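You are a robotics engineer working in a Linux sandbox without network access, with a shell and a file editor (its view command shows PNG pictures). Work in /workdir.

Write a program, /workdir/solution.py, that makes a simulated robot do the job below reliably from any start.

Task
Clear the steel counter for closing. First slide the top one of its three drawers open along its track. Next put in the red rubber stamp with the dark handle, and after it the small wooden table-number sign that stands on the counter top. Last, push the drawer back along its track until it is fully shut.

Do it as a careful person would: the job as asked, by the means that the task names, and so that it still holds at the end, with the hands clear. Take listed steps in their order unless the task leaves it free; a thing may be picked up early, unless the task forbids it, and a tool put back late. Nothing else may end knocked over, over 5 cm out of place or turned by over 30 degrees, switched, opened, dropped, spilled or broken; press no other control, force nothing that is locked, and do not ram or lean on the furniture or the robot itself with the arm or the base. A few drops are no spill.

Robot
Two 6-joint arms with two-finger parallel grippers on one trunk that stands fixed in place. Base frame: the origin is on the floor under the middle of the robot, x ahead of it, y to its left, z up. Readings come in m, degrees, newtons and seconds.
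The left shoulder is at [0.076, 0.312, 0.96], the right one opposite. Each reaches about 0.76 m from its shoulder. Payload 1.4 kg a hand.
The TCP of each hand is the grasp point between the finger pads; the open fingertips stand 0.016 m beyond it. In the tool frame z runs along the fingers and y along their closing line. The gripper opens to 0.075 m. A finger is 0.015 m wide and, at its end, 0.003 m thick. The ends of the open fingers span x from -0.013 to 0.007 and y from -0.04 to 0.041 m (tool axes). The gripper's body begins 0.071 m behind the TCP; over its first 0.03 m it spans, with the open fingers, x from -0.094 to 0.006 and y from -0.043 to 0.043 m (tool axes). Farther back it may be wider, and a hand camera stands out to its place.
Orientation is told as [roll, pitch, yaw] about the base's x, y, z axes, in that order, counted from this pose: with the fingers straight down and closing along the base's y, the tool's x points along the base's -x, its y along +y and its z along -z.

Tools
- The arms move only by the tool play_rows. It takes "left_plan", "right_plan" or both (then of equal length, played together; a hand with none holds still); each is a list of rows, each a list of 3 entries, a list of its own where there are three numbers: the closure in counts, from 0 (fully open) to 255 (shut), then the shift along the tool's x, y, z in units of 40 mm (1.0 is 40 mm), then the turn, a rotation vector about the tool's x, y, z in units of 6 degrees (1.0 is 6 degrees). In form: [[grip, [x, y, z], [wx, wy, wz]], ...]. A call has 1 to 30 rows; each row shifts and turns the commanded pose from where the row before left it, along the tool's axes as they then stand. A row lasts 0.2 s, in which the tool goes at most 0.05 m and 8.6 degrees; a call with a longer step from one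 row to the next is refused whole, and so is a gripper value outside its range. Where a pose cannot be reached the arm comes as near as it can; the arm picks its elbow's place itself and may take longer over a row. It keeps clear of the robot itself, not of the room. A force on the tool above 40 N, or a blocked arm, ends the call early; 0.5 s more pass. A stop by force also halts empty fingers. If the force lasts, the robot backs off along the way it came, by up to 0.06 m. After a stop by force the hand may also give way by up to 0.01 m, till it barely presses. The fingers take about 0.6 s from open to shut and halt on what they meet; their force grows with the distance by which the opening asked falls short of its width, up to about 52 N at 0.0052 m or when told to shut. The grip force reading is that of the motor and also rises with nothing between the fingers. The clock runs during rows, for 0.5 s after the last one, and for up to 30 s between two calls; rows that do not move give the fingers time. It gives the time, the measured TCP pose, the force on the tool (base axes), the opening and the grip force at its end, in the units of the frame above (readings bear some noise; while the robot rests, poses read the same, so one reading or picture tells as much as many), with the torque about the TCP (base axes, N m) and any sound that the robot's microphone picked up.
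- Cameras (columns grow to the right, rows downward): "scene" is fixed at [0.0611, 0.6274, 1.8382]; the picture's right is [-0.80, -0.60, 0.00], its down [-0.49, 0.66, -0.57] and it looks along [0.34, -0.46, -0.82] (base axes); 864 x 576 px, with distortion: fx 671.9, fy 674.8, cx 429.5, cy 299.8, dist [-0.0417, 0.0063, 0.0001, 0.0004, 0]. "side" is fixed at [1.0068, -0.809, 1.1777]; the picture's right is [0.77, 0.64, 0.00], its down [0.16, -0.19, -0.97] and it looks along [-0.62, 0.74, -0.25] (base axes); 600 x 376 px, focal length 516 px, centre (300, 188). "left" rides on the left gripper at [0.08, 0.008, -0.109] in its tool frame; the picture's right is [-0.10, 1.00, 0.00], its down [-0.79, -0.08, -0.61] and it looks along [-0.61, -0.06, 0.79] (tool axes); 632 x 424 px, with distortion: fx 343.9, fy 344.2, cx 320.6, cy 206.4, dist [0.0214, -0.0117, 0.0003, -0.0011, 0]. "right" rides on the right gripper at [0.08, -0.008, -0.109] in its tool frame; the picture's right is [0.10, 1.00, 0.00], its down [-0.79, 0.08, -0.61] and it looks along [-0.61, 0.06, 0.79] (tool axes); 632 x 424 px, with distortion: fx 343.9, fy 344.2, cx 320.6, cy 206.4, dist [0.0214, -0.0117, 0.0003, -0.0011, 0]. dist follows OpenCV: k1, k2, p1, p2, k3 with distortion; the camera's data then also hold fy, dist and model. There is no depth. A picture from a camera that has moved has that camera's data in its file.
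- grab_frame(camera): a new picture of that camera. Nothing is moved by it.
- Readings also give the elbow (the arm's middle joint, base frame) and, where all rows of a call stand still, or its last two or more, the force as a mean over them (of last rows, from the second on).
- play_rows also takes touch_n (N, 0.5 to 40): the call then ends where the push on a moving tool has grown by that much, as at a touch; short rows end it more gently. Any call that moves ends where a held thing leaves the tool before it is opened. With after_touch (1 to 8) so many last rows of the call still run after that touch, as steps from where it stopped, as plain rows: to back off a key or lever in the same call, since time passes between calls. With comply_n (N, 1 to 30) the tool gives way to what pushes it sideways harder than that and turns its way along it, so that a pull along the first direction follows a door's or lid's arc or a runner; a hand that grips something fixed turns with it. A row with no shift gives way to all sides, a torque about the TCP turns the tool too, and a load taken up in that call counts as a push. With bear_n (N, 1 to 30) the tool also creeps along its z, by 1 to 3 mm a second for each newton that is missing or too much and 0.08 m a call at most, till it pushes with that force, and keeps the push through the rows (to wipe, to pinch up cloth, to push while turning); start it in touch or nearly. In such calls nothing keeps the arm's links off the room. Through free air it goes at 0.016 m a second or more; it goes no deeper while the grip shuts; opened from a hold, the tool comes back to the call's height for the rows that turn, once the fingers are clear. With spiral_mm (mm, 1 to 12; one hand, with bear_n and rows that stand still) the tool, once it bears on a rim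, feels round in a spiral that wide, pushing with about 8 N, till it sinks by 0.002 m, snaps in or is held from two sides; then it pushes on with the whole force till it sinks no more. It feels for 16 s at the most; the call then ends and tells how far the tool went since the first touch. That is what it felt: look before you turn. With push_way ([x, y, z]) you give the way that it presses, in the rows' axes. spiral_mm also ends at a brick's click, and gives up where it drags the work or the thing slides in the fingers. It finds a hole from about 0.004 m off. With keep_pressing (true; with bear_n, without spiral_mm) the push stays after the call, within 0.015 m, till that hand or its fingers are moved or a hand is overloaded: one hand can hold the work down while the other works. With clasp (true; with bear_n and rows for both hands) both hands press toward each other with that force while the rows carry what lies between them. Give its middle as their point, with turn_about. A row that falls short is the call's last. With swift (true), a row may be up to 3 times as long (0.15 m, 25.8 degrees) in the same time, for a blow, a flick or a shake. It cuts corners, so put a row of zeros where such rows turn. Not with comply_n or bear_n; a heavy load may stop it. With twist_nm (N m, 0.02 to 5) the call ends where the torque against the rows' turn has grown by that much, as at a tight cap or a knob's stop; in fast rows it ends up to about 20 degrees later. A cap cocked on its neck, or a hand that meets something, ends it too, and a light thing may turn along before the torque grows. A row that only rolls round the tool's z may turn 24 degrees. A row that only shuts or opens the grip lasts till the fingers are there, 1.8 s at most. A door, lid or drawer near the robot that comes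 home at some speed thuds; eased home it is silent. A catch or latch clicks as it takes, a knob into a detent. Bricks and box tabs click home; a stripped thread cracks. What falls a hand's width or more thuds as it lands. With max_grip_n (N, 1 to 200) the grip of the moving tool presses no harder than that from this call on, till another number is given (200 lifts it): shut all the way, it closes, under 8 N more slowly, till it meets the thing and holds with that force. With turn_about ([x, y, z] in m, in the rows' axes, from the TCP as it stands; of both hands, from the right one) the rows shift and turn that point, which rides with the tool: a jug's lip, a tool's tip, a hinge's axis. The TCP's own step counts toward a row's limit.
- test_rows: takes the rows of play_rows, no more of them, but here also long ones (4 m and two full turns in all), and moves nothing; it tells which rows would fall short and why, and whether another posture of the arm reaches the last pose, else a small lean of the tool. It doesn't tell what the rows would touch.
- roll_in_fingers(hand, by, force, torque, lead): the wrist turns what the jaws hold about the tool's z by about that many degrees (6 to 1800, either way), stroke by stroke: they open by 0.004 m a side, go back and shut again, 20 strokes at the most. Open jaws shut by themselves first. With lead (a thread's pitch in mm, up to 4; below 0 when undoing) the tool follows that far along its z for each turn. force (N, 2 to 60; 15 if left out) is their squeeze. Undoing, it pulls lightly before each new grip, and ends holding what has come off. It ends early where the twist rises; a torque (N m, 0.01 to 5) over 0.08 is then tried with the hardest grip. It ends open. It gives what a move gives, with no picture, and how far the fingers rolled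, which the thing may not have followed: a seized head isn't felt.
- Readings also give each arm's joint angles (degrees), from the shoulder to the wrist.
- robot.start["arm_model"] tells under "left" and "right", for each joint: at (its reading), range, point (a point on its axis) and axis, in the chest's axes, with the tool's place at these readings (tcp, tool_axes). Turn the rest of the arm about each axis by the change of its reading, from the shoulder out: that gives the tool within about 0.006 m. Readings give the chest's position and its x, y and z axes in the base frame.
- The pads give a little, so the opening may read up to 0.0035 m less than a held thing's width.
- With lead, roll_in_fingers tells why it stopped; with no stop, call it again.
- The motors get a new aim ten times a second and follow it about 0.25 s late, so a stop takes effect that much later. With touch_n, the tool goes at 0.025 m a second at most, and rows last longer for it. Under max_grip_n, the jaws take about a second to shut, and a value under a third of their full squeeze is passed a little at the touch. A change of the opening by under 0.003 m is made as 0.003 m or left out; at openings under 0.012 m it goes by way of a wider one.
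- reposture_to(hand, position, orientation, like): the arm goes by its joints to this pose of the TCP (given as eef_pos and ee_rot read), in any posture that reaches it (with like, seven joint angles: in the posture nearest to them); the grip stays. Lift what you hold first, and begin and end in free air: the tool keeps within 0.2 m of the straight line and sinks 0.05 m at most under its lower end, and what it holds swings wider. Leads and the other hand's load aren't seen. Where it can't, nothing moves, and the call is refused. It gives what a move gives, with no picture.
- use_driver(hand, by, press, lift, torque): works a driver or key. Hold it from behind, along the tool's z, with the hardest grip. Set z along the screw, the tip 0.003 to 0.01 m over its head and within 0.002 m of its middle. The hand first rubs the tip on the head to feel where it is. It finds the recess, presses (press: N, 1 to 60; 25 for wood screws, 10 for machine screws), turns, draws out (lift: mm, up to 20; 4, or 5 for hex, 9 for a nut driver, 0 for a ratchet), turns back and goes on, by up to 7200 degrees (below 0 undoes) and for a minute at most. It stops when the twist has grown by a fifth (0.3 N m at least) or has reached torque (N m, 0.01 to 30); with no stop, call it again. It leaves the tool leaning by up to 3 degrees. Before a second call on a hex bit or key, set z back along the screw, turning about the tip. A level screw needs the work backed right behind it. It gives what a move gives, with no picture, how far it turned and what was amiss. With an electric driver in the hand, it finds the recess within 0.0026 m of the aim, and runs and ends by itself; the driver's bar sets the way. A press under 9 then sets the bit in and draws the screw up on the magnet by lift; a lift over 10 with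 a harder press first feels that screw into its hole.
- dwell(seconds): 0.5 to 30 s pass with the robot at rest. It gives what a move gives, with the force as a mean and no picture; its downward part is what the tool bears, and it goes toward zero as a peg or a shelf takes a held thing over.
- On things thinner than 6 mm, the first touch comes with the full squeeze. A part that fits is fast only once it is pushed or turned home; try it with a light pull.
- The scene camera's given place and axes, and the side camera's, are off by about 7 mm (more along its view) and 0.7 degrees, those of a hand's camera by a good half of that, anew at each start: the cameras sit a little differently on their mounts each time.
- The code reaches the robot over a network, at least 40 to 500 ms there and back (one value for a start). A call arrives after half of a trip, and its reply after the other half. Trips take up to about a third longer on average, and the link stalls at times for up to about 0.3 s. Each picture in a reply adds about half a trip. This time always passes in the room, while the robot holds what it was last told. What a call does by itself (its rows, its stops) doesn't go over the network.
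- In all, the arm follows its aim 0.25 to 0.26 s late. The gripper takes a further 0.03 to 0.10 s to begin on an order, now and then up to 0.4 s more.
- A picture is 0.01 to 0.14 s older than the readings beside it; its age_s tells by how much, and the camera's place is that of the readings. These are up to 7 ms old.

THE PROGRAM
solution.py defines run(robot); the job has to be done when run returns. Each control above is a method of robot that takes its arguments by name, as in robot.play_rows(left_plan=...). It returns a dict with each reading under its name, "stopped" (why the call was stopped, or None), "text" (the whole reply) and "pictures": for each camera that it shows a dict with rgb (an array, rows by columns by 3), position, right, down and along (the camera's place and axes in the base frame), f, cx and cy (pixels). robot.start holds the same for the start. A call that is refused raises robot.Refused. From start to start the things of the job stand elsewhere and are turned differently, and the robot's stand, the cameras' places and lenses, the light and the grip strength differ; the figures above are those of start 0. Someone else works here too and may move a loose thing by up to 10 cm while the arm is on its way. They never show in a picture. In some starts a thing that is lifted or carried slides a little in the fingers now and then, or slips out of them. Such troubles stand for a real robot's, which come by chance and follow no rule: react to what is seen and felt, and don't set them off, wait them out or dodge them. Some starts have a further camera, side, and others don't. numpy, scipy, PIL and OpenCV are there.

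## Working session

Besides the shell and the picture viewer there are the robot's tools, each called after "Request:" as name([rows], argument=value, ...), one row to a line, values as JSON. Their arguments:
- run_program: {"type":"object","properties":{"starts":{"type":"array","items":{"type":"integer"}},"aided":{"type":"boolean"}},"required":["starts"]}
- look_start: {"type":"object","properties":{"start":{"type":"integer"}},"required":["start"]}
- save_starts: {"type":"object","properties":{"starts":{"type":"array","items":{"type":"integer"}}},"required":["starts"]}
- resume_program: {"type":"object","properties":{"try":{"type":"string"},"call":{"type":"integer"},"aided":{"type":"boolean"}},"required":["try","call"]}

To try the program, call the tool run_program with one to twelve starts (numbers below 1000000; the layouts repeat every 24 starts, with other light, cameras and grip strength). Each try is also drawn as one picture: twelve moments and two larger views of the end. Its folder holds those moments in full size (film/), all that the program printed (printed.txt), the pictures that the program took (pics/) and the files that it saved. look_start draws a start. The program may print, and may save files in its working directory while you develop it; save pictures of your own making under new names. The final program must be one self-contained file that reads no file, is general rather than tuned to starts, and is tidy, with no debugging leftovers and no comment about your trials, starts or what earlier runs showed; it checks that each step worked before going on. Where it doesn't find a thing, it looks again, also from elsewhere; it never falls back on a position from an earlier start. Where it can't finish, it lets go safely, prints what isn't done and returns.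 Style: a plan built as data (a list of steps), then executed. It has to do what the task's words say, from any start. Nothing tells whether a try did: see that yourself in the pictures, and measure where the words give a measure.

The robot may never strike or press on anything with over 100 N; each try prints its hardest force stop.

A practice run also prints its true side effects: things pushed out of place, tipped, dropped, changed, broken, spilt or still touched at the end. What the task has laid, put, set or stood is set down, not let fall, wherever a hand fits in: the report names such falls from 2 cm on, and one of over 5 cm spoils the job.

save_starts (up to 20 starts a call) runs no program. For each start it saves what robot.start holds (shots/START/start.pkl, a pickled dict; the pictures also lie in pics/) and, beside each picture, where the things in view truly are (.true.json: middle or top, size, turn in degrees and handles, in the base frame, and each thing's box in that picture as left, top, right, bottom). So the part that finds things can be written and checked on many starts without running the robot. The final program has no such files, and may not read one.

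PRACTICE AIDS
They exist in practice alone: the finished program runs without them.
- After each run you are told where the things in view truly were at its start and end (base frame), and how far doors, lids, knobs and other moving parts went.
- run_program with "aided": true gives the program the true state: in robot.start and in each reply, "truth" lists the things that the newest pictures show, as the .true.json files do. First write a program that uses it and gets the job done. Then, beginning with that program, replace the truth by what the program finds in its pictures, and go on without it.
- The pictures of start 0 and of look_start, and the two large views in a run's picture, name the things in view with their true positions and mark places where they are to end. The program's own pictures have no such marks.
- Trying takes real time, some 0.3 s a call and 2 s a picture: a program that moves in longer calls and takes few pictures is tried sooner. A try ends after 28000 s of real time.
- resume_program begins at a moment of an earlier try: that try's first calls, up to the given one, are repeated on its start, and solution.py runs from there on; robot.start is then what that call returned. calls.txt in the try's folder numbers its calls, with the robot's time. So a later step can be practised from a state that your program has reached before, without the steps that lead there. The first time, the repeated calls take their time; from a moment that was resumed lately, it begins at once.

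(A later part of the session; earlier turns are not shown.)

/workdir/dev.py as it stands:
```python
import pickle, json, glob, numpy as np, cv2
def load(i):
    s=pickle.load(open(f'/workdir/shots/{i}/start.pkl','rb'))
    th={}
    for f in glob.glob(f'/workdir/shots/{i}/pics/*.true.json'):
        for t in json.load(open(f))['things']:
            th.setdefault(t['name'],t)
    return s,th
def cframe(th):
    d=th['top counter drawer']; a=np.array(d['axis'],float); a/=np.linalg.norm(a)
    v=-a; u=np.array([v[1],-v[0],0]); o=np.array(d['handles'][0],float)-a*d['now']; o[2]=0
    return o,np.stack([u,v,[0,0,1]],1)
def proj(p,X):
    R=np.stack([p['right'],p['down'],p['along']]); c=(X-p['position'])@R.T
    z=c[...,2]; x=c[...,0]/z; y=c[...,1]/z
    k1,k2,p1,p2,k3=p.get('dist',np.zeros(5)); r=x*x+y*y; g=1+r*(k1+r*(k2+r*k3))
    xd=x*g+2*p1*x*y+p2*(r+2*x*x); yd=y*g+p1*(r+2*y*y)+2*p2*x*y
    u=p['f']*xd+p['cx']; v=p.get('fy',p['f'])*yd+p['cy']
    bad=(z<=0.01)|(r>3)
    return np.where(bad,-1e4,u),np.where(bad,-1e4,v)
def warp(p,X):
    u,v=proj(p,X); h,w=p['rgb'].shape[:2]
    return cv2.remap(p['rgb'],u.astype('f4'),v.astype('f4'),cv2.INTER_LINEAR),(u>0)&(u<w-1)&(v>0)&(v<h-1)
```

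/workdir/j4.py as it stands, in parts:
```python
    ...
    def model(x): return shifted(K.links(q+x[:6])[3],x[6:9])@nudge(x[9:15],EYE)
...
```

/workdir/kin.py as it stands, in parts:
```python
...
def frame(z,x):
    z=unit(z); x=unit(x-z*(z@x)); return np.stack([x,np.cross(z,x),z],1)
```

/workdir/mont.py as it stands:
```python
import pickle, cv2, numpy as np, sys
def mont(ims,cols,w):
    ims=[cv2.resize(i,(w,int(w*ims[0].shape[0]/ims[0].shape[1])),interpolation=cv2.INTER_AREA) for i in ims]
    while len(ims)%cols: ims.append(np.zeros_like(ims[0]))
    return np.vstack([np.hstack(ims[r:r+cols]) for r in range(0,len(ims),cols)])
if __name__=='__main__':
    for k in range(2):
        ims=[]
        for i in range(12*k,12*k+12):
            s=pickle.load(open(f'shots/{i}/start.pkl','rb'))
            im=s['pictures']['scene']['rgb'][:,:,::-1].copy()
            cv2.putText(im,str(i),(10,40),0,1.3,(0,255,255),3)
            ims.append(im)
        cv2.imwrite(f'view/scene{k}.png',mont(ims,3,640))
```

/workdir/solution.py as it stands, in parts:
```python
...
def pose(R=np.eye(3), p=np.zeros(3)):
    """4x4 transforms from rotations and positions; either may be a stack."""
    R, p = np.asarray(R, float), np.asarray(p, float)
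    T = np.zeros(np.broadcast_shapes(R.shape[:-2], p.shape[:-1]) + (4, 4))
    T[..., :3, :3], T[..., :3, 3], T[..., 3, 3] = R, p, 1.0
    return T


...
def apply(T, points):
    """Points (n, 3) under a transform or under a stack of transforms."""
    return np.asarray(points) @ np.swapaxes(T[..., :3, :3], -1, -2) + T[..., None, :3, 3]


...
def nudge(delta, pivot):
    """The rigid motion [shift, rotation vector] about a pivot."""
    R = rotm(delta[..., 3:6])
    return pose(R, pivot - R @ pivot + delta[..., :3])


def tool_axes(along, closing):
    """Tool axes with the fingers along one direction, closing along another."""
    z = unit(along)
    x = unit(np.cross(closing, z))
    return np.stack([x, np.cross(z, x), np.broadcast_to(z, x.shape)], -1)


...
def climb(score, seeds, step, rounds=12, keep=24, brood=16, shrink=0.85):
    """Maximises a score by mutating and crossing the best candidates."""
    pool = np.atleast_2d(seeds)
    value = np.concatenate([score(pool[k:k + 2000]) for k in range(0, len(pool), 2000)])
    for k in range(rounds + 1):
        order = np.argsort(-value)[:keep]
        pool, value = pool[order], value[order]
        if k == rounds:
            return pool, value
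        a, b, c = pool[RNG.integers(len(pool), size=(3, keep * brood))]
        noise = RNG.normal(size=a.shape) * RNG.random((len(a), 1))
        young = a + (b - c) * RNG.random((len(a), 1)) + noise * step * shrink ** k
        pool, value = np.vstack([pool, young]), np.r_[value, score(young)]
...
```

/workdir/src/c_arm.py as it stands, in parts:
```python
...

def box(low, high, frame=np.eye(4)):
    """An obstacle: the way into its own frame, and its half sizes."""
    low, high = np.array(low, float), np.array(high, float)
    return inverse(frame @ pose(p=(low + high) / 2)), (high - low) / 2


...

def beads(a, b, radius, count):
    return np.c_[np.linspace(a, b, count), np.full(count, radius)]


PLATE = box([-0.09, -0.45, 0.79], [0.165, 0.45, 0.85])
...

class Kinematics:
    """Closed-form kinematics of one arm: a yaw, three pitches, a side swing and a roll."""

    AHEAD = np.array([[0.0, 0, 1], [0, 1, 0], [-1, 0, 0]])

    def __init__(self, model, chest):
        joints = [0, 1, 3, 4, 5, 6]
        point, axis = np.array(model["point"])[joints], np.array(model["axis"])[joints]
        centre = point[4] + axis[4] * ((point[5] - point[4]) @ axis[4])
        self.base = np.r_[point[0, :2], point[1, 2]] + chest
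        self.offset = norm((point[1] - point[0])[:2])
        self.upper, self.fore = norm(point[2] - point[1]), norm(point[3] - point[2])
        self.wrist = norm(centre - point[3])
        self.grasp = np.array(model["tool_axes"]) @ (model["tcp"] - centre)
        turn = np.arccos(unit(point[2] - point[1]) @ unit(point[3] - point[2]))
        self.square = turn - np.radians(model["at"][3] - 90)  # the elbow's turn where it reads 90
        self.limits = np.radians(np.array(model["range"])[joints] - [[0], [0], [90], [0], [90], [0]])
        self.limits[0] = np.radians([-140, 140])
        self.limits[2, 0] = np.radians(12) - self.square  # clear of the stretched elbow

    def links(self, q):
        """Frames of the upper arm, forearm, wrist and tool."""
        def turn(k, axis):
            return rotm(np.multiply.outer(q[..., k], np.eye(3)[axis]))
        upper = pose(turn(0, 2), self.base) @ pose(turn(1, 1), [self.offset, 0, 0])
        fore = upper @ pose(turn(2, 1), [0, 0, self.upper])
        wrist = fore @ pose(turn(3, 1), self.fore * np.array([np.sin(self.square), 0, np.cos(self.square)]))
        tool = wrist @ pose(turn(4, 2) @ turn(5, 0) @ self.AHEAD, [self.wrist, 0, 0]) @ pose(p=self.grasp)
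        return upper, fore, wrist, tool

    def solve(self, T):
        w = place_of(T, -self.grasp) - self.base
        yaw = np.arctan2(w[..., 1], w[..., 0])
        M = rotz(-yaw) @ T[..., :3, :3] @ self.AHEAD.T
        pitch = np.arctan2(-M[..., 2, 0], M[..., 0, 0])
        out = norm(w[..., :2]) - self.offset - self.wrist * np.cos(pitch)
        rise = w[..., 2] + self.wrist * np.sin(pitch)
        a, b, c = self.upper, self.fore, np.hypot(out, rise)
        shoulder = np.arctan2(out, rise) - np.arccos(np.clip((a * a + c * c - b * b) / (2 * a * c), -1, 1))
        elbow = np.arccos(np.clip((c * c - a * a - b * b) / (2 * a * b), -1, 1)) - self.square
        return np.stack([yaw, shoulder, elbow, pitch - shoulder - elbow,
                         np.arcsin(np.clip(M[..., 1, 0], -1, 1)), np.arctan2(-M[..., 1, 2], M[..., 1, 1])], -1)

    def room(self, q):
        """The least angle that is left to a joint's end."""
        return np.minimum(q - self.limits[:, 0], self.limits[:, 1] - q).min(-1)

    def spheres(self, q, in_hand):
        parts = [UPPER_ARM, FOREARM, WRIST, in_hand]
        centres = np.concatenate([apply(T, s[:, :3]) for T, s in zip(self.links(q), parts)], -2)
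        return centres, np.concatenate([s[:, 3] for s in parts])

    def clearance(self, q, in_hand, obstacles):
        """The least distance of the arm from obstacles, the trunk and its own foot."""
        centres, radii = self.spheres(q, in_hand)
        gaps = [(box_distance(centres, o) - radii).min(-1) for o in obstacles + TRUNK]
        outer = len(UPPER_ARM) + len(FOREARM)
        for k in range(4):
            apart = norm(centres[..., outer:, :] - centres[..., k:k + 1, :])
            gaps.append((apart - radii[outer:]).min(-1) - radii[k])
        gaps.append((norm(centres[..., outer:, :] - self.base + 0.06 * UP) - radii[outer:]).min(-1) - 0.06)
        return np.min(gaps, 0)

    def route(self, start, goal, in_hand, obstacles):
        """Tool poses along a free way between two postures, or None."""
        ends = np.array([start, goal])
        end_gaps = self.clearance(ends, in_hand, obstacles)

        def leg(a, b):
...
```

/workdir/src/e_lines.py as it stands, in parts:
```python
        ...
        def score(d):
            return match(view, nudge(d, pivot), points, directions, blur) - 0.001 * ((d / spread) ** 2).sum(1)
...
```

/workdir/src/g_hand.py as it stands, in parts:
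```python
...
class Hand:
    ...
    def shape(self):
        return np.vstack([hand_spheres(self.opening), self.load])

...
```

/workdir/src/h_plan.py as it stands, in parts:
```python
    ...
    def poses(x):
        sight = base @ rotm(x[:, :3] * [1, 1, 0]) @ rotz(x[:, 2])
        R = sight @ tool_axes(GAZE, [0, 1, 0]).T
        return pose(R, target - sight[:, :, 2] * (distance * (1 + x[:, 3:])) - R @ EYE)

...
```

View /workdir/view/a.png

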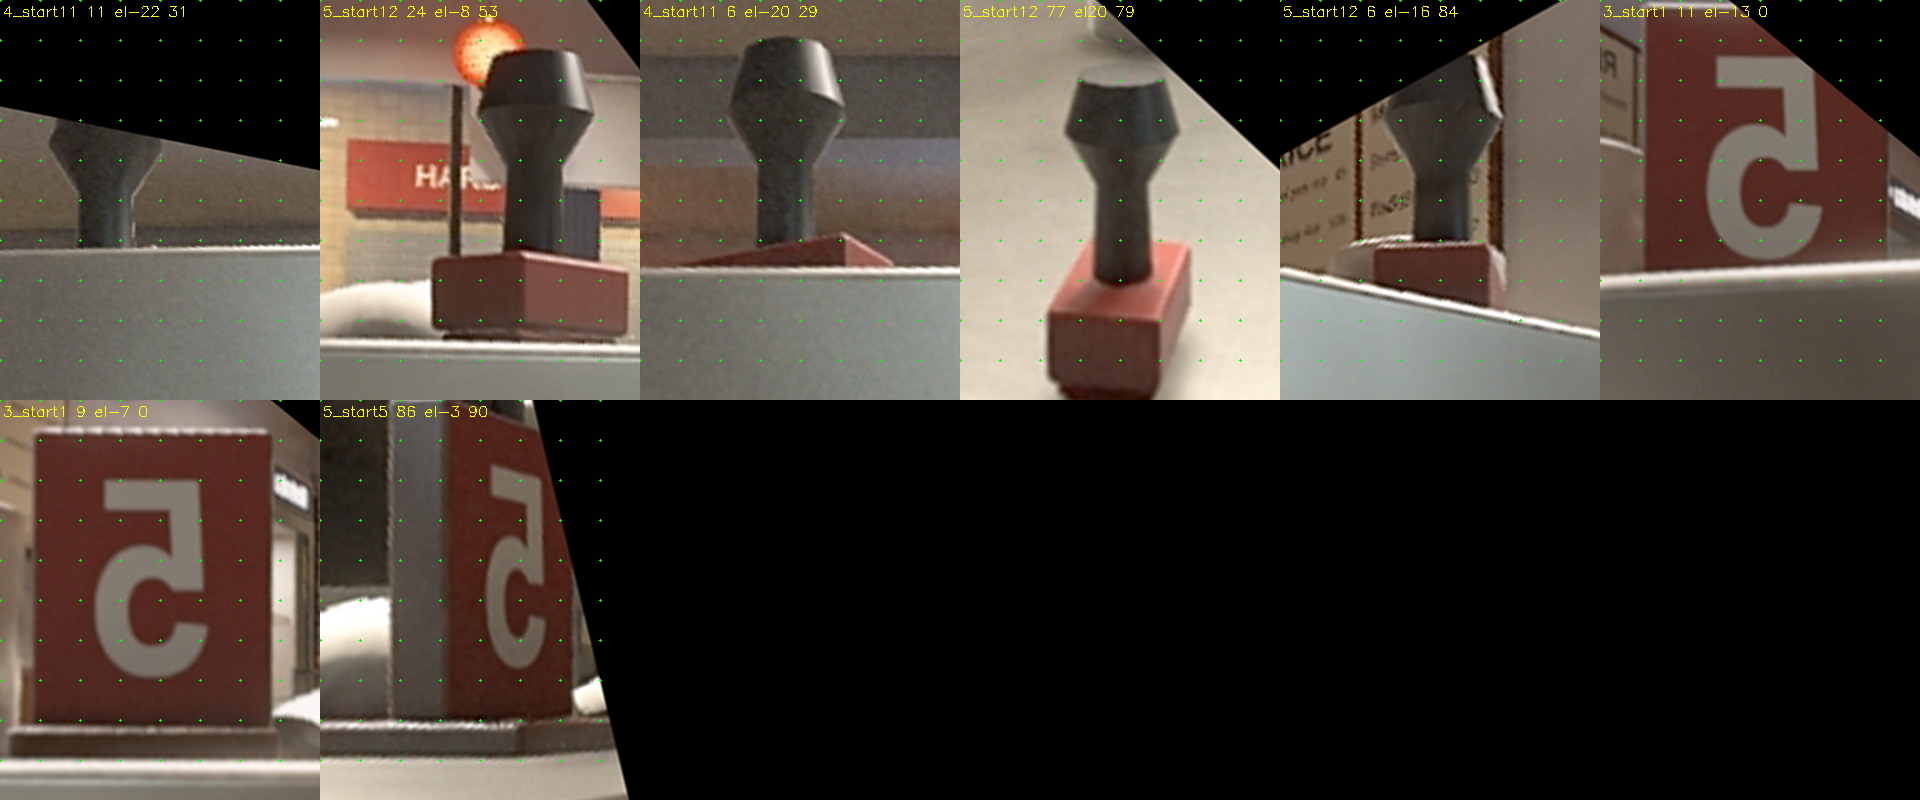

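```bash
cd /workdir && mkdir -p old && cp -r src old/src1 && cp lib.py old/ && rm -f ims.pkl ims2.pkl && cat > src/head.py <<'E'
from dataclasses import dataclass

import cv2
import numpy as np
from scipy.sparse.csgraph import dijkstra
from scipy.spatial import ConvexHull
from scipy.spatial.transform import Rotation


E
cat > src/a_geom.py <<'E'
# ---------------------------------------------------------------- geometry

UP = np.array([0.0, 0.0, 1.0])
RNG = np.random.default_rng(0)


def norm(v):
    return np.linalg.norm(v, axis=-1)


def dot(a, b):
    return (a * b).sum(-1)


def unit(v):
    v = np.asarray(v, float)
    return v / np.maximum(norm(v), 1e-12)[..., None]


def rotm(rotvec):
    return Rotation.from_rotvec(np.array(rotvec, float)).as_matrix()


def rotv(matrix):
    return Rotation.from_matrix(matrix).as_rotvec()


def rot(axis, angle):
    """Rotations about the x (0), y (1) or z (2) axis."""
    R = np.zeros(np.shape(angle) + (3, 3))
    i, j = (axis + 1) % 3, (axis + 2) % 3
    R[..., axis, axis] = 1
    R[..., i, i] = R[..., j, j] = np.cos(angle)
    R[..., j, i] = np.sin(angle)
    R[..., i, j] = -R[..., j, i]
    return R


def pose(R=np.eye(3), p=np.zeros(3)):
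    """4x4 transforms from rotations and positions; either may be a stack."""
    R, p = np.asarray(R, float), np.asarray(p, float)
    T = np.zeros(np.broadcast_shapes(R.shape[:-2], p.shape[:-1]) + (4, 4))
    T[..., :3, :3], T[..., :3, 3], T[..., 3, 3] = R, p, 1.0
    return T


def level_pose(x, z=0.0):
    """Level poses at a height from rows of [x, y, yaw]."""
    return pose(rot(2, x[..., 2]), x[..., :3] * [1, 1, 0] + np.multiply.outer(z, UP))


def inverse(T):
    Rt = np.swapaxes(T[..., :3, :3], -1, -2)
    return pose(Rt, -(Rt @ T[..., :3, 3:])[..., 0])


def turned(T, directions):
    return np.asarray(directions) @ np.swapaxes(T[..., :3, :3], -1, -2)


def apply(T, points):
    """Points (n, 3) under a transform or under a stack of transforms."""
    return turned(T, points) + T[..., None, :3, 3]


def place_of(T, point):
    return T[..., :3, :3] @ np.asarray(point, float) + T[..., :3, 3]


def shifted(T, shift):
    return pose(T[..., :3, :3], T[..., :3, 3] + shift)


def backed(T, distance):
    return T @ pose(p=[0, 0, -distance])


def nudge(delta, pivot=np.zeros(3)):
    """The rigid motion [shift, rotation vector] about a pivot."""
    R = rotm(delta[..., 3:6])
    return pose(R, pivot - R @ pivot + delta[..., :3])


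def tool_axes(along, closing):
    """Tool axes with the fingers along one direction, closing along another."""
    z = unit(along)
    x = unit(np.cross(closing, z))
    return np.stack([x, np.cross(z, x), np.broadcast_to(z, x.shape)], -1)


def grid(*axes):
    return np.stack(np.meshgrid(*axes, indexing="ij"), -1).reshape(-1, len(axes))


def line_points(a, b, spacing):
    a, b = np.asarray(a, float), np.asarray(b, float)
    n = max(1, round(norm(b - a) / spacing))
    return a + (b - a) * ((np.arange(n) + 0.5) / n)[:, None]


def box(low, high, frame=np.eye(4)):
    """A solid: the way into its own frame, and its half sizes."""
    low, high = np.array(low, float), np.array(high, float)
    return inverse(frame @ pose(p=(low + high) / 2)), (high - low) / 2


def box_distance(points, solid):
    into, half = solid
    out = np.abs(apply(into, points)) - half
    return norm(np.maximum(out, 0)) + np.minimum(out.max(-1), 0)


def entry(eyes, points, solid, shrink=0.0):
    """Where rays from eyes (0) through points (1) enter a box; infinity where they miss it."""
    into, half = solid
    start = apply(into, np.atleast_2d(eyes))
    ray = apply(into, points) - start + 1e-9
    a, b = (shrink - half - start) / ray, (half - shrink - start) / ray
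    enter, leave = np.minimum(a, b).max(-1), np.maximum(a, b).min(-1)
    return np.where((enter < leave) & (enter > 0), enter, np.inf)


def in_parts(function, rows):
    return np.concatenate([function(rows[k:k + 1500]) for k in range(0, len(rows), 1500)])


def climb(score, seeds, step, rounds=10, keep=16, brood=12, shrink=0.85):
    """Maximises a score by mutating and crossing the best candidates."""
    pool = np.atleast_2d(seeds)
    value = in_parts(score, pool)
    for k in range(rounds + 1):
        order = np.argsort(-value)[:keep]
        pool, value = pool[order], value[order]
        if k == rounds:
            return pool, value
        a, b, c = pool[RNG.integers(len(pool), size=(3, keep * brood))]
        noise = RNG.normal(size=a.shape) * RNG.random((len(a), 1))
        young = a + (b - c) * RNG.random((len(a), 1)) + noise * step * shrink ** k
        pool, value = np.vstack([pool, young]), np.r_[value, score(young)]


def distinct(rows, values, apart, count):
    """The best rows that differ from each other by a given amount in some column."""
    rows, chosen = rows[np.argsort(-values)], []
    while len(rows) and len(chosen) < count:
        chosen.append(rows[0])
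        rows = rows[(np.abs(rows - rows[0]) > apart).any(1)]
    return chosen


E
cat > src/b_view.py <<'E'
# ---------------------------------------------------------------- pictures

def widened(mask, pixels):
    return cv2.dilate(mask.astype(np.uint8), np.ones((2 * pixels + 1, 2 * pixels + 1), np.uint8)) > 0


def slopes(image, blur):
    smooth = cv2.GaussianBlur(image, (0, 0), blur)
    return np.stack([cv2.Sobel(smooth, -1, *order, scale=1 / 8) for order in ((1, 0), (0, 1))], -1)


class View:
    """A picture with its camera, and the evidence of lines and outlines in it."""

    BINS = 16
    UNSEEN = 0.08  # the line evidence that a hidden point counts for

    def __init__(self, picture):
        rgb = np.asarray(picture["rgb"], np.float32)
        self.height, self.width = rgb.shape[:2]
        self.light = np.log(rgb.mean(2) + 12)
        self.red = np.log((rgb[..., 0] + 12) / (rgb[..., 1] + 12))
        axes = np.stack([picture["right"], picture["down"], picture["along"]], 1)
        self.pose = pose(rotm(rotv(axes)), picture["position"])
        self.focal = np.array([picture["f"], picture.get("fy", picture["f"])], float)
        self.centre = np.array([picture["cx"], picture["cy"]], float) - 0.5
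        self.dist = np.asarray(picture.get("dist", np.zeros(5)), float)
        self.hidden = np.zeros((self.height, self.width), bool)
        self.line_maps, self.slope_maps = {}, {}

    @property
    def eye(self):
        return self.pose[:3, 3]

    def project(self, points):
        """Pixels and depths of points in the base frame."""
        c = (points - self.eye) @ self.pose[:3, :3]
        depth = c[..., 2]
        x, y = (np.clip(c[..., k] / np.maximum(depth, 1e-4), -1.6, 1.6) for k in (0, 1))
        k1, k2, p1, p2, k3 = self.dist
        r = x * x + y * y
        g = 1 + r * (k1 + r * (k2 + r * k3))
        bent = np.stack([x * g + 2 * p1 * x * y + p2 * (r + 2 * x * x),
                         y * g + p1 * (r + 2 * y * y) + 2 * p2 * x * y], -1)
        return bent * self.focal + self.centre, depth

    def rays(self, pixels):
        K = np.array([[self.focal[0], 0, self.centre[0]], [0, self.focal[1], self.centre[1]], [0, 0, 1]])
        flat = cv2.undistortPoints(np.array(pixels, float).reshape(-1, 1, 2), K, self.dist)[:, 0]
        return turned(self.pose, unit(np.c_[flat, np.ones(len(flat))]))

    def on_level(self, pixels, z):
        rays = self.rays(pixels)
        return self.eye + rays * ((z - self.eye[2]) / np.minimum(rays[:, 2], -1e-6))[:, None]

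    def cells(self, pixels):
        """Rows and columns of pixels, and whether they can be seen."""
        col, row = np.rint(pixels[..., 0]).astype(int), np.rint(pixels[..., 1]).astype(int)
        inside = (col >= 2) & (col < self.width - 2) & (row >= 2) & (row < self.height - 2)
        col, row = np.clip(col, 0, self.width - 1), np.clip(row, 0, self.height - 1)
        return row, col, inside & ~self.hidden[row, col]

    def shows(self, points):
        pixels, depth = self.project(points)
        return self.cells(pixels)[2] & (depth > 0.02)

    def hide_hull(self, points, margin):
        """Leaves out what lies behind the convex hull of some points."""
        mask = np.zeros((self.height, self.width), np.uint8)
        pixels, depth = self.project(points)
        if (depth > 0.01).sum() > 2:
            cv2.fillConvexPoly(mask, cv2.convexHull(np.rint(pixels[depth > 0.01]).astype(np.int32)), 1)
        self.hidden |= widened(mask, margin)

    def hide_spheres(self, centres, radii):
        mask = np.zeros((self.height, self.width), np.uint8)
        for pixel, depth, radius in zip(*self.project(centres), radii):
            if depth > radius + 0.05:
                cv2.circle(mask, np.rint(pixel).astype(int).tolist(), int(radius * self.focal[0] / depth) + 4, 1, -1)
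        self.hidden |= mask > 0

    def find_lines(self):
        gx, gy = np.moveaxis(slopes(self.light, 0.8), -1, 0)
        busy = cv2.GaussianBlur(np.hypot(gx, gy), (0, 0), 5)
        rows, cols = np.mgrid[-12:13, -12:13]
        maps = []
        for angle in np.arange(self.BINS) * np.pi / self.BINS:
            c, s = float(np.cos(angle)), float(np.sin(angle))
            kernel = np.exp(-((cols * c + rows * s) / 5) ** 2 / 2 - ((rows * c - cols * s) / 0.7) ** 2 / 2)
            excess = np.abs(gy * c - gx * s) - np.abs(gx * c + gy * s)
            excess = np.maximum(cv2.filter2D(excess, -1, kernel / kernel.sum()), 0)
            strength = excess / (excess + 1.5 * busy + 0.012)
            maps.append(np.maximum(strength - 0.7 * cv2.blur(strength, (25, 25)), 0))
        maps = np.stack(maps)
        maps[:, self.hidden] = self.UNSEEN / 2
        return maps

    def line_map(self, blur):
        """For each direction, how much each pixel looks like part of a line."""
        if blur not in self.line_maps:
            self.line_maps[blur] = self.find_lines() if blur == 0 else np.stack(
                [cv2.GaussianBlur(m, (0, 0), blur) for m in self.line_map(0)]) * (1 + blur * blur / 4) ** 0.5
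        return self.line_maps[blur]

    def lines_at(self, points, directions, blur):
        """The evidence of a line at each point."""
        pixels, depth = self.project(points)
        run = self.project(points + 0.002 * directions)[0] - pixels
        bins = np.rint(np.arctan2(run[..., 1], run[..., 0]) * self.BINS / np.pi).astype(int) % self.BINS
        row, col, seen = self.cells(pixels)
        return np.where(seen & (depth > 0.02), self.line_map(blur)[bins, row, col], self.UNSEEN)

    def snap(self, points, directions, halves, reach):
        """The middles of the lines that pass near points: pixels, normals, and which were found."""
        pixels = self.project(points)[0]
        along = unit(self.project(points + 0.002 * directions)[0] - pixels)
        across = along[:, ::-1] * [-1, 1]
        rim = points + halves[:, None] * unit(np.cross(points - self.eye, directions))
        widths = np.abs(dot(self.project(rim)[0] - pixels, across))
        steps, offsets = np.arange(-32, 32.1, 0.5), np.arange(-reach, reach + 0.1, 0.25)
        smooth = cv2.GaussianBlur(self.light, (0, 0), 0.5)
        line = pixels[:, None] + steps[:, None] * across[:, None]
        profile = np.mean([cv2.remap(smooth, np.float32(line + k * along[:, None]), None, cv2.INTER_LINEAR,
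                                     borderMode=cv2.BORDER_REPLICATE) for k in range(-4, 5)], 0)
        slope = np.abs(np.gradient(profile, 0.5, axis=1))
        energy = slope / (slope + np.where(halves > 0.003, 0.02, 0.15)[:, None])
        beyond = np.abs(steps - offsets[:, None]) - widths[:, None, None]
        core, flanks = np.clip((1.2 - beyond) / 1.5, 0, 1), np.clip(1 - np.abs(beyond - 3.2) / 2, 0, 1)
        response = dot(core / core.sum(2, keepdims=True) - flanks / (flanks.sum(2, keepdims=True) + 1e-9),
                       energy[:, None])
        offset = offsets[response.argmax(1)]
        return pixels + offset[:, None] * across, across, (np.abs(offset) < reach) & (response.max(1) > 0.04)

    def slope_map(self, blur):
        """Slopes of redness and of lightness, each squashed to a length below one."""
        blur = max(0.8, 2 ** (round(2 * np.log2(blur)) / 2))
        if blur not in self.slope_maps:
            steps = [slopes(image, blur) * 2.5 * np.hypot(blur, 1) for image in (self.red, self.light)]
            self.slope_maps[blur] = [s / (norm(s) + soft)[..., None] for s, soft in zip(steps, (0.15, 0.25))]
        return self.slope_maps[blur]


E
python - <<'E'
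s=open('/workdir/src/c_arm.py').read()
a=s.index('def box(low'); b=s.index('def beads')
s=s[:a]+s[b:]
a=s.index('class Kinematics'); b=s.index('    def room(')
s=s[:a]+'''class Kinematics:
    """Closed-form kinematics of one arm: a yaw, three pitches, a side swing and a roll.

    An error is [six joint offsets, a shift]; the offsets leave the grasp point true at HOME.
    """

    AHEAD = np.array([[0.0, 0, 1], [0, 1, 0], [-1, 0, 0]])
    HOME = np.radians([0, 27, 3, 60, 0, 0])
    EXACT = np.zeros(9)

    def __init__(self, model, chest):
        joints = [0, 1, 3, 4, 5, 6]
        point, axis = np.array(model["point"])[joints], np.array(model["axis"])[joints]
        centre = point[4] + axis[4] * ((point[5] - point[4]) @ axis[4])
        self.base = np.r_[point[0, :2], point[1, 2]] + chest
        self.offset = norm((point[1] - point[0])[:2])
        self.upper, self.fore = norm(point[2] - point[1]), norm(point[3] - point[2])
        self.wrist = norm(centre - point[3])
        self.grasp = np.array(model["tool_axes"]) @ (model["tcp"] - centre)
        turn = np.arccos(unit(point[2] - point[1]) @ unit(point[3] - point[2]))
        self.square = turn - np.radians(model["at"][3] - 90)  # the elbow's turn where it reads 90
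        self.limits = np.radians(np.array(model["range"])[joints] - [[0], [0], [90], [0], [90], [0]])
        self.limits[0] = np.radians([-140, 140])
        self.limits[2, 0] = np.radians(12) - self.square  # clear of the stretched elbow
        self.error = self.EXACT

    def chain(self, q, base):
        upper = pose(rot(2, q[..., 0]), base) @ pose(rot(1, q[..., 1]), [self.offset, 0, 0])
        fore = upper @ pose(rot(1, q[..., 2]), [0, 0, self.upper])
        wrist = fore @ pose(rot(1, q[..., 3]), rot(1, self.square) @ UP * self.fore)
        hand = wrist @ pose(rot(2, q[..., 4]) @ rot(0, q[..., 5]) @ self.AHEAD, [self.wrist, 0, 0])
        return upper, fore, wrist, hand @ pose(p=self.grasp)

    def foot(self, error):
        true, read = (self.chain(self.HOME + e[..., :6], self.base)[3] for e in (error, self.EXACT))
        return self.base + (read - true)[..., :3, 3] + error[..., 6:9]

    def links(self, q, error=None):
        """Frames of the upper arm, forearm, wrist and tool at the motors' angles."""
        error = self.error if error is None else error
        return self.chain(q + error[..., :6], self.foot(error))

    def tool(self, q, error=None):
        return self.links(q, error)[3]

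    def solve(self, T, error=None):
        """The motors' angles for tool poses."""
        error = self.error if error is None else error
        w = place_of(T, -self.grasp) - self.foot(error)
        yaw = np.arctan2(w[..., 1], w[..., 0])
        M = rot(2, -yaw) @ T[..., :3, :3] @ self.AHEAD.T
        pitch = np.arctan2(-M[..., 2, 0], M[..., 0, 0])
        out = norm(w[..., :2]) - self.offset - self.wrist * np.cos(pitch)
        rise = w[..., 2] + self.wrist * np.sin(pitch)
        a, b, c = self.upper, self.fore, np.hypot(out, rise)
        shoulder = np.arctan2(out, rise) - np.arccos(np.clip((a * a + c * c - b * b) / (2 * a * c), -1, 1))
        elbow = np.arccos(np.clip((c * c - a * a - b * b) / (2 * a * b), -1, 1)) - self.square
        swing, roll = np.arcsin(np.clip(M[..., 1, 0], -1, 1)), np.arctan2(-M[..., 1, 2], M[..., 1, 1])
        return np.stack([yaw, shoulder, elbow, pitch - shoulder - elbow, swing, roll], -1) - error[:6]

'''+s[b:]
open('/workdir/src/c_arm.py','w').write(s.rstrip()+'\n\n\n')
E
cat > src/d_counter.py <<'E'
# ---------------------------------------------------------------- the counter
# Its frame: on the floor under the middle of the shut top handle, with u along the front, to the
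# right of one who faces it, and v into the counter. The drawer's frame slides out with the drawer.

TOP, UNDERSIDE = 0.88, 0.849
END, EDGE, FRONT, BACK, LENGTH = -0.2355, 0.0165, 0.031, 0.715, 1.6
HALF_FRONT, PANEL, PANEL_TOP, WALL = 0.222, 0.018, 0.846, 0.013
BAR_Z, BAR_HALF, BAR_WIDTH = 0.795, 0.08, 0.011
FLOOR, RIM, HALF_INSIDE, TRAVEL = 0.713, 0.825, 0.19, 0.46
GAPS_Z, DOORS_U, LOWER_BARS_Z = (0.687, 0.456), (0.225, 0.535, 0.844), (0.635, 0.405)
OUTWARD = np.array([0.0, -1.0, 0.0])


def drawer_frame(counter, slid):
    return counter @ pose(p=np.multiply.outer(slid, OUTWARD))


def counter_boxes(counter):
    return [box([END, EDGE, UNDERSIDE], [LENGTH, BACK, TOP], counter),
            box([-HALF_FRONT, FRONT, 0], [LENGTH, BACK, FLOOR - 0.02], counter),
            box([-HALF_FRONT, FRONT, 0], [-HALF_INSIDE, BACK, TOP], counter),
            box([HALF_INSIDE, FRONT, 0], [LENGTH, BACK, TOP], counter)]


def drawer_boxes(drawer):
    return [box([-HALF_FRONT, FRONT, GAPS_Z[0]], [HALF_FRONT, FRONT + PANEL, PANEL_TOP], drawer),
            box([-HALF_INSIDE - WALL, FRONT, 0.7], [-HALF_INSIDE, 0.62, RIM], drawer),
            box([HALF_INSIDE, FRONT, 0.7], [HALF_INSIDE + WALL, 0.62, RIM], drawer),
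            box([-HALF_INSIDE, FRONT, 0.69], [HALF_INSIDE, 0.62, FLOOR], drawer)]


def handle_box(drawer):
    return box([-0.088, -0.006, BAR_Z - 0.006], [0.088, FRONT, BAR_Z + 0.006], drawer)


def other_handles(counter):
    return [box([-0.09, -0.006, 0.3], [0.09, FRONT, 0.642], counter),
            box([0.32, -0.006, 0.77], [LENGTH, FRONT, 0.81], counter)]


def free_travel(counter, gap):
    """How far the drawer can come out and still keep a gap to the robot's trunk."""
    slid = np.arange(0, TRAVEL, 0.002)
    front = np.linspace([-HALF_FRONT, FRONT, 0.82], [HALF_FRONT, FRONT, 0.82], 16)
    near = box_distance(apply(drawer_frame(counter, slid), [*front, BAR_Z * UP]), PLATE).min(-1) < gap
    return slid[np.argmax(near)] if near.any() else TRAVEL


@dataclass
class Edge:
    """A straight feature: an edge, a gap or a rod, seen only from the side that it faces."""
    start: tuple
    end: tuple
    half_width: float = 0.0
    faces: tuple = None
    slides: bool = False


def counter_edges(slid):
    def bar(z, slides):
        ends = [(side * BAR_HALF, 0.01, z) for side in (-1, 1)]
        rods = [((0.01 - BAR_HALF, 0, z), (BAR_HALF - 0.01, 0, z))] + [(e, (e[0], FRONT, z)) for e in ends]
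        return [Edge(a, b, BAR_WIDTH / 2, None if slides and is_open else OUTWARD, slides) for a, b in rods]

    is_open = slid > 0.03
    edges = [Edge((END, v, TOP), (0.9, v, TOP)) for v in (EDGE, BACK)]
    edges += [Edge((END, EDGE, TOP), (END, BACK, TOP)),
              Edge((END, EDGE, UNDERSIDE), (0.9, EDGE, UNDERSIDE), faces=OUTWARD),
              Edge((-HALF_FRONT, FRONT, 0.2), (-HALF_FRONT, FRONT, GAPS_Z[0]), faces=OUTWARD)]
    edges += [Edge((-HALF_FRONT, FRONT, z), (HALF_FRONT, FRONT, z), 0.0015, OUTWARD) for z in GAPS_Z]
    edges += [Edge((u, FRONT, 0.2), (u, FRONT, 0.84), 0.0015, OUTWARD) for u in DOORS_U]
    edges += bar(BAR_Z, True) + [edge for z in LOWER_BARS_Z for edge in bar(z, False)]
    if is_open:
        edges += [Edge((-HALF_FRONT, v, z), (HALF_FRONT, v, z), faces=faces, slides=True) for v, z, faces in (
            (FRONT, PANEL_TOP, None), (FRONT + PANEL, PANEL_TOP, UP), (FRONT, GAPS_Z[0] + 0.0015, OUTWARD))]
        for s in (-1, 1):
            edges += [Edge((s * HALF_FRONT, FRONT, 0.69), (s * HALF_FRONT, FRONT, PANEL_TOP), 0, OUTWARD, True)]
            edges += [Edge((s * u, FRONT + PANEL, z), (s * u, FRONT + slid, z), 0, UP, True)
                      for u, z in ((HALF_INSIDE, RIM), (HALF_INSIDE + WALL, RIM), (HALF_INSIDE, FLOOR))]
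    return edges


E
git init -q 2>/dev/null; echo ok
```

```text
ok
```

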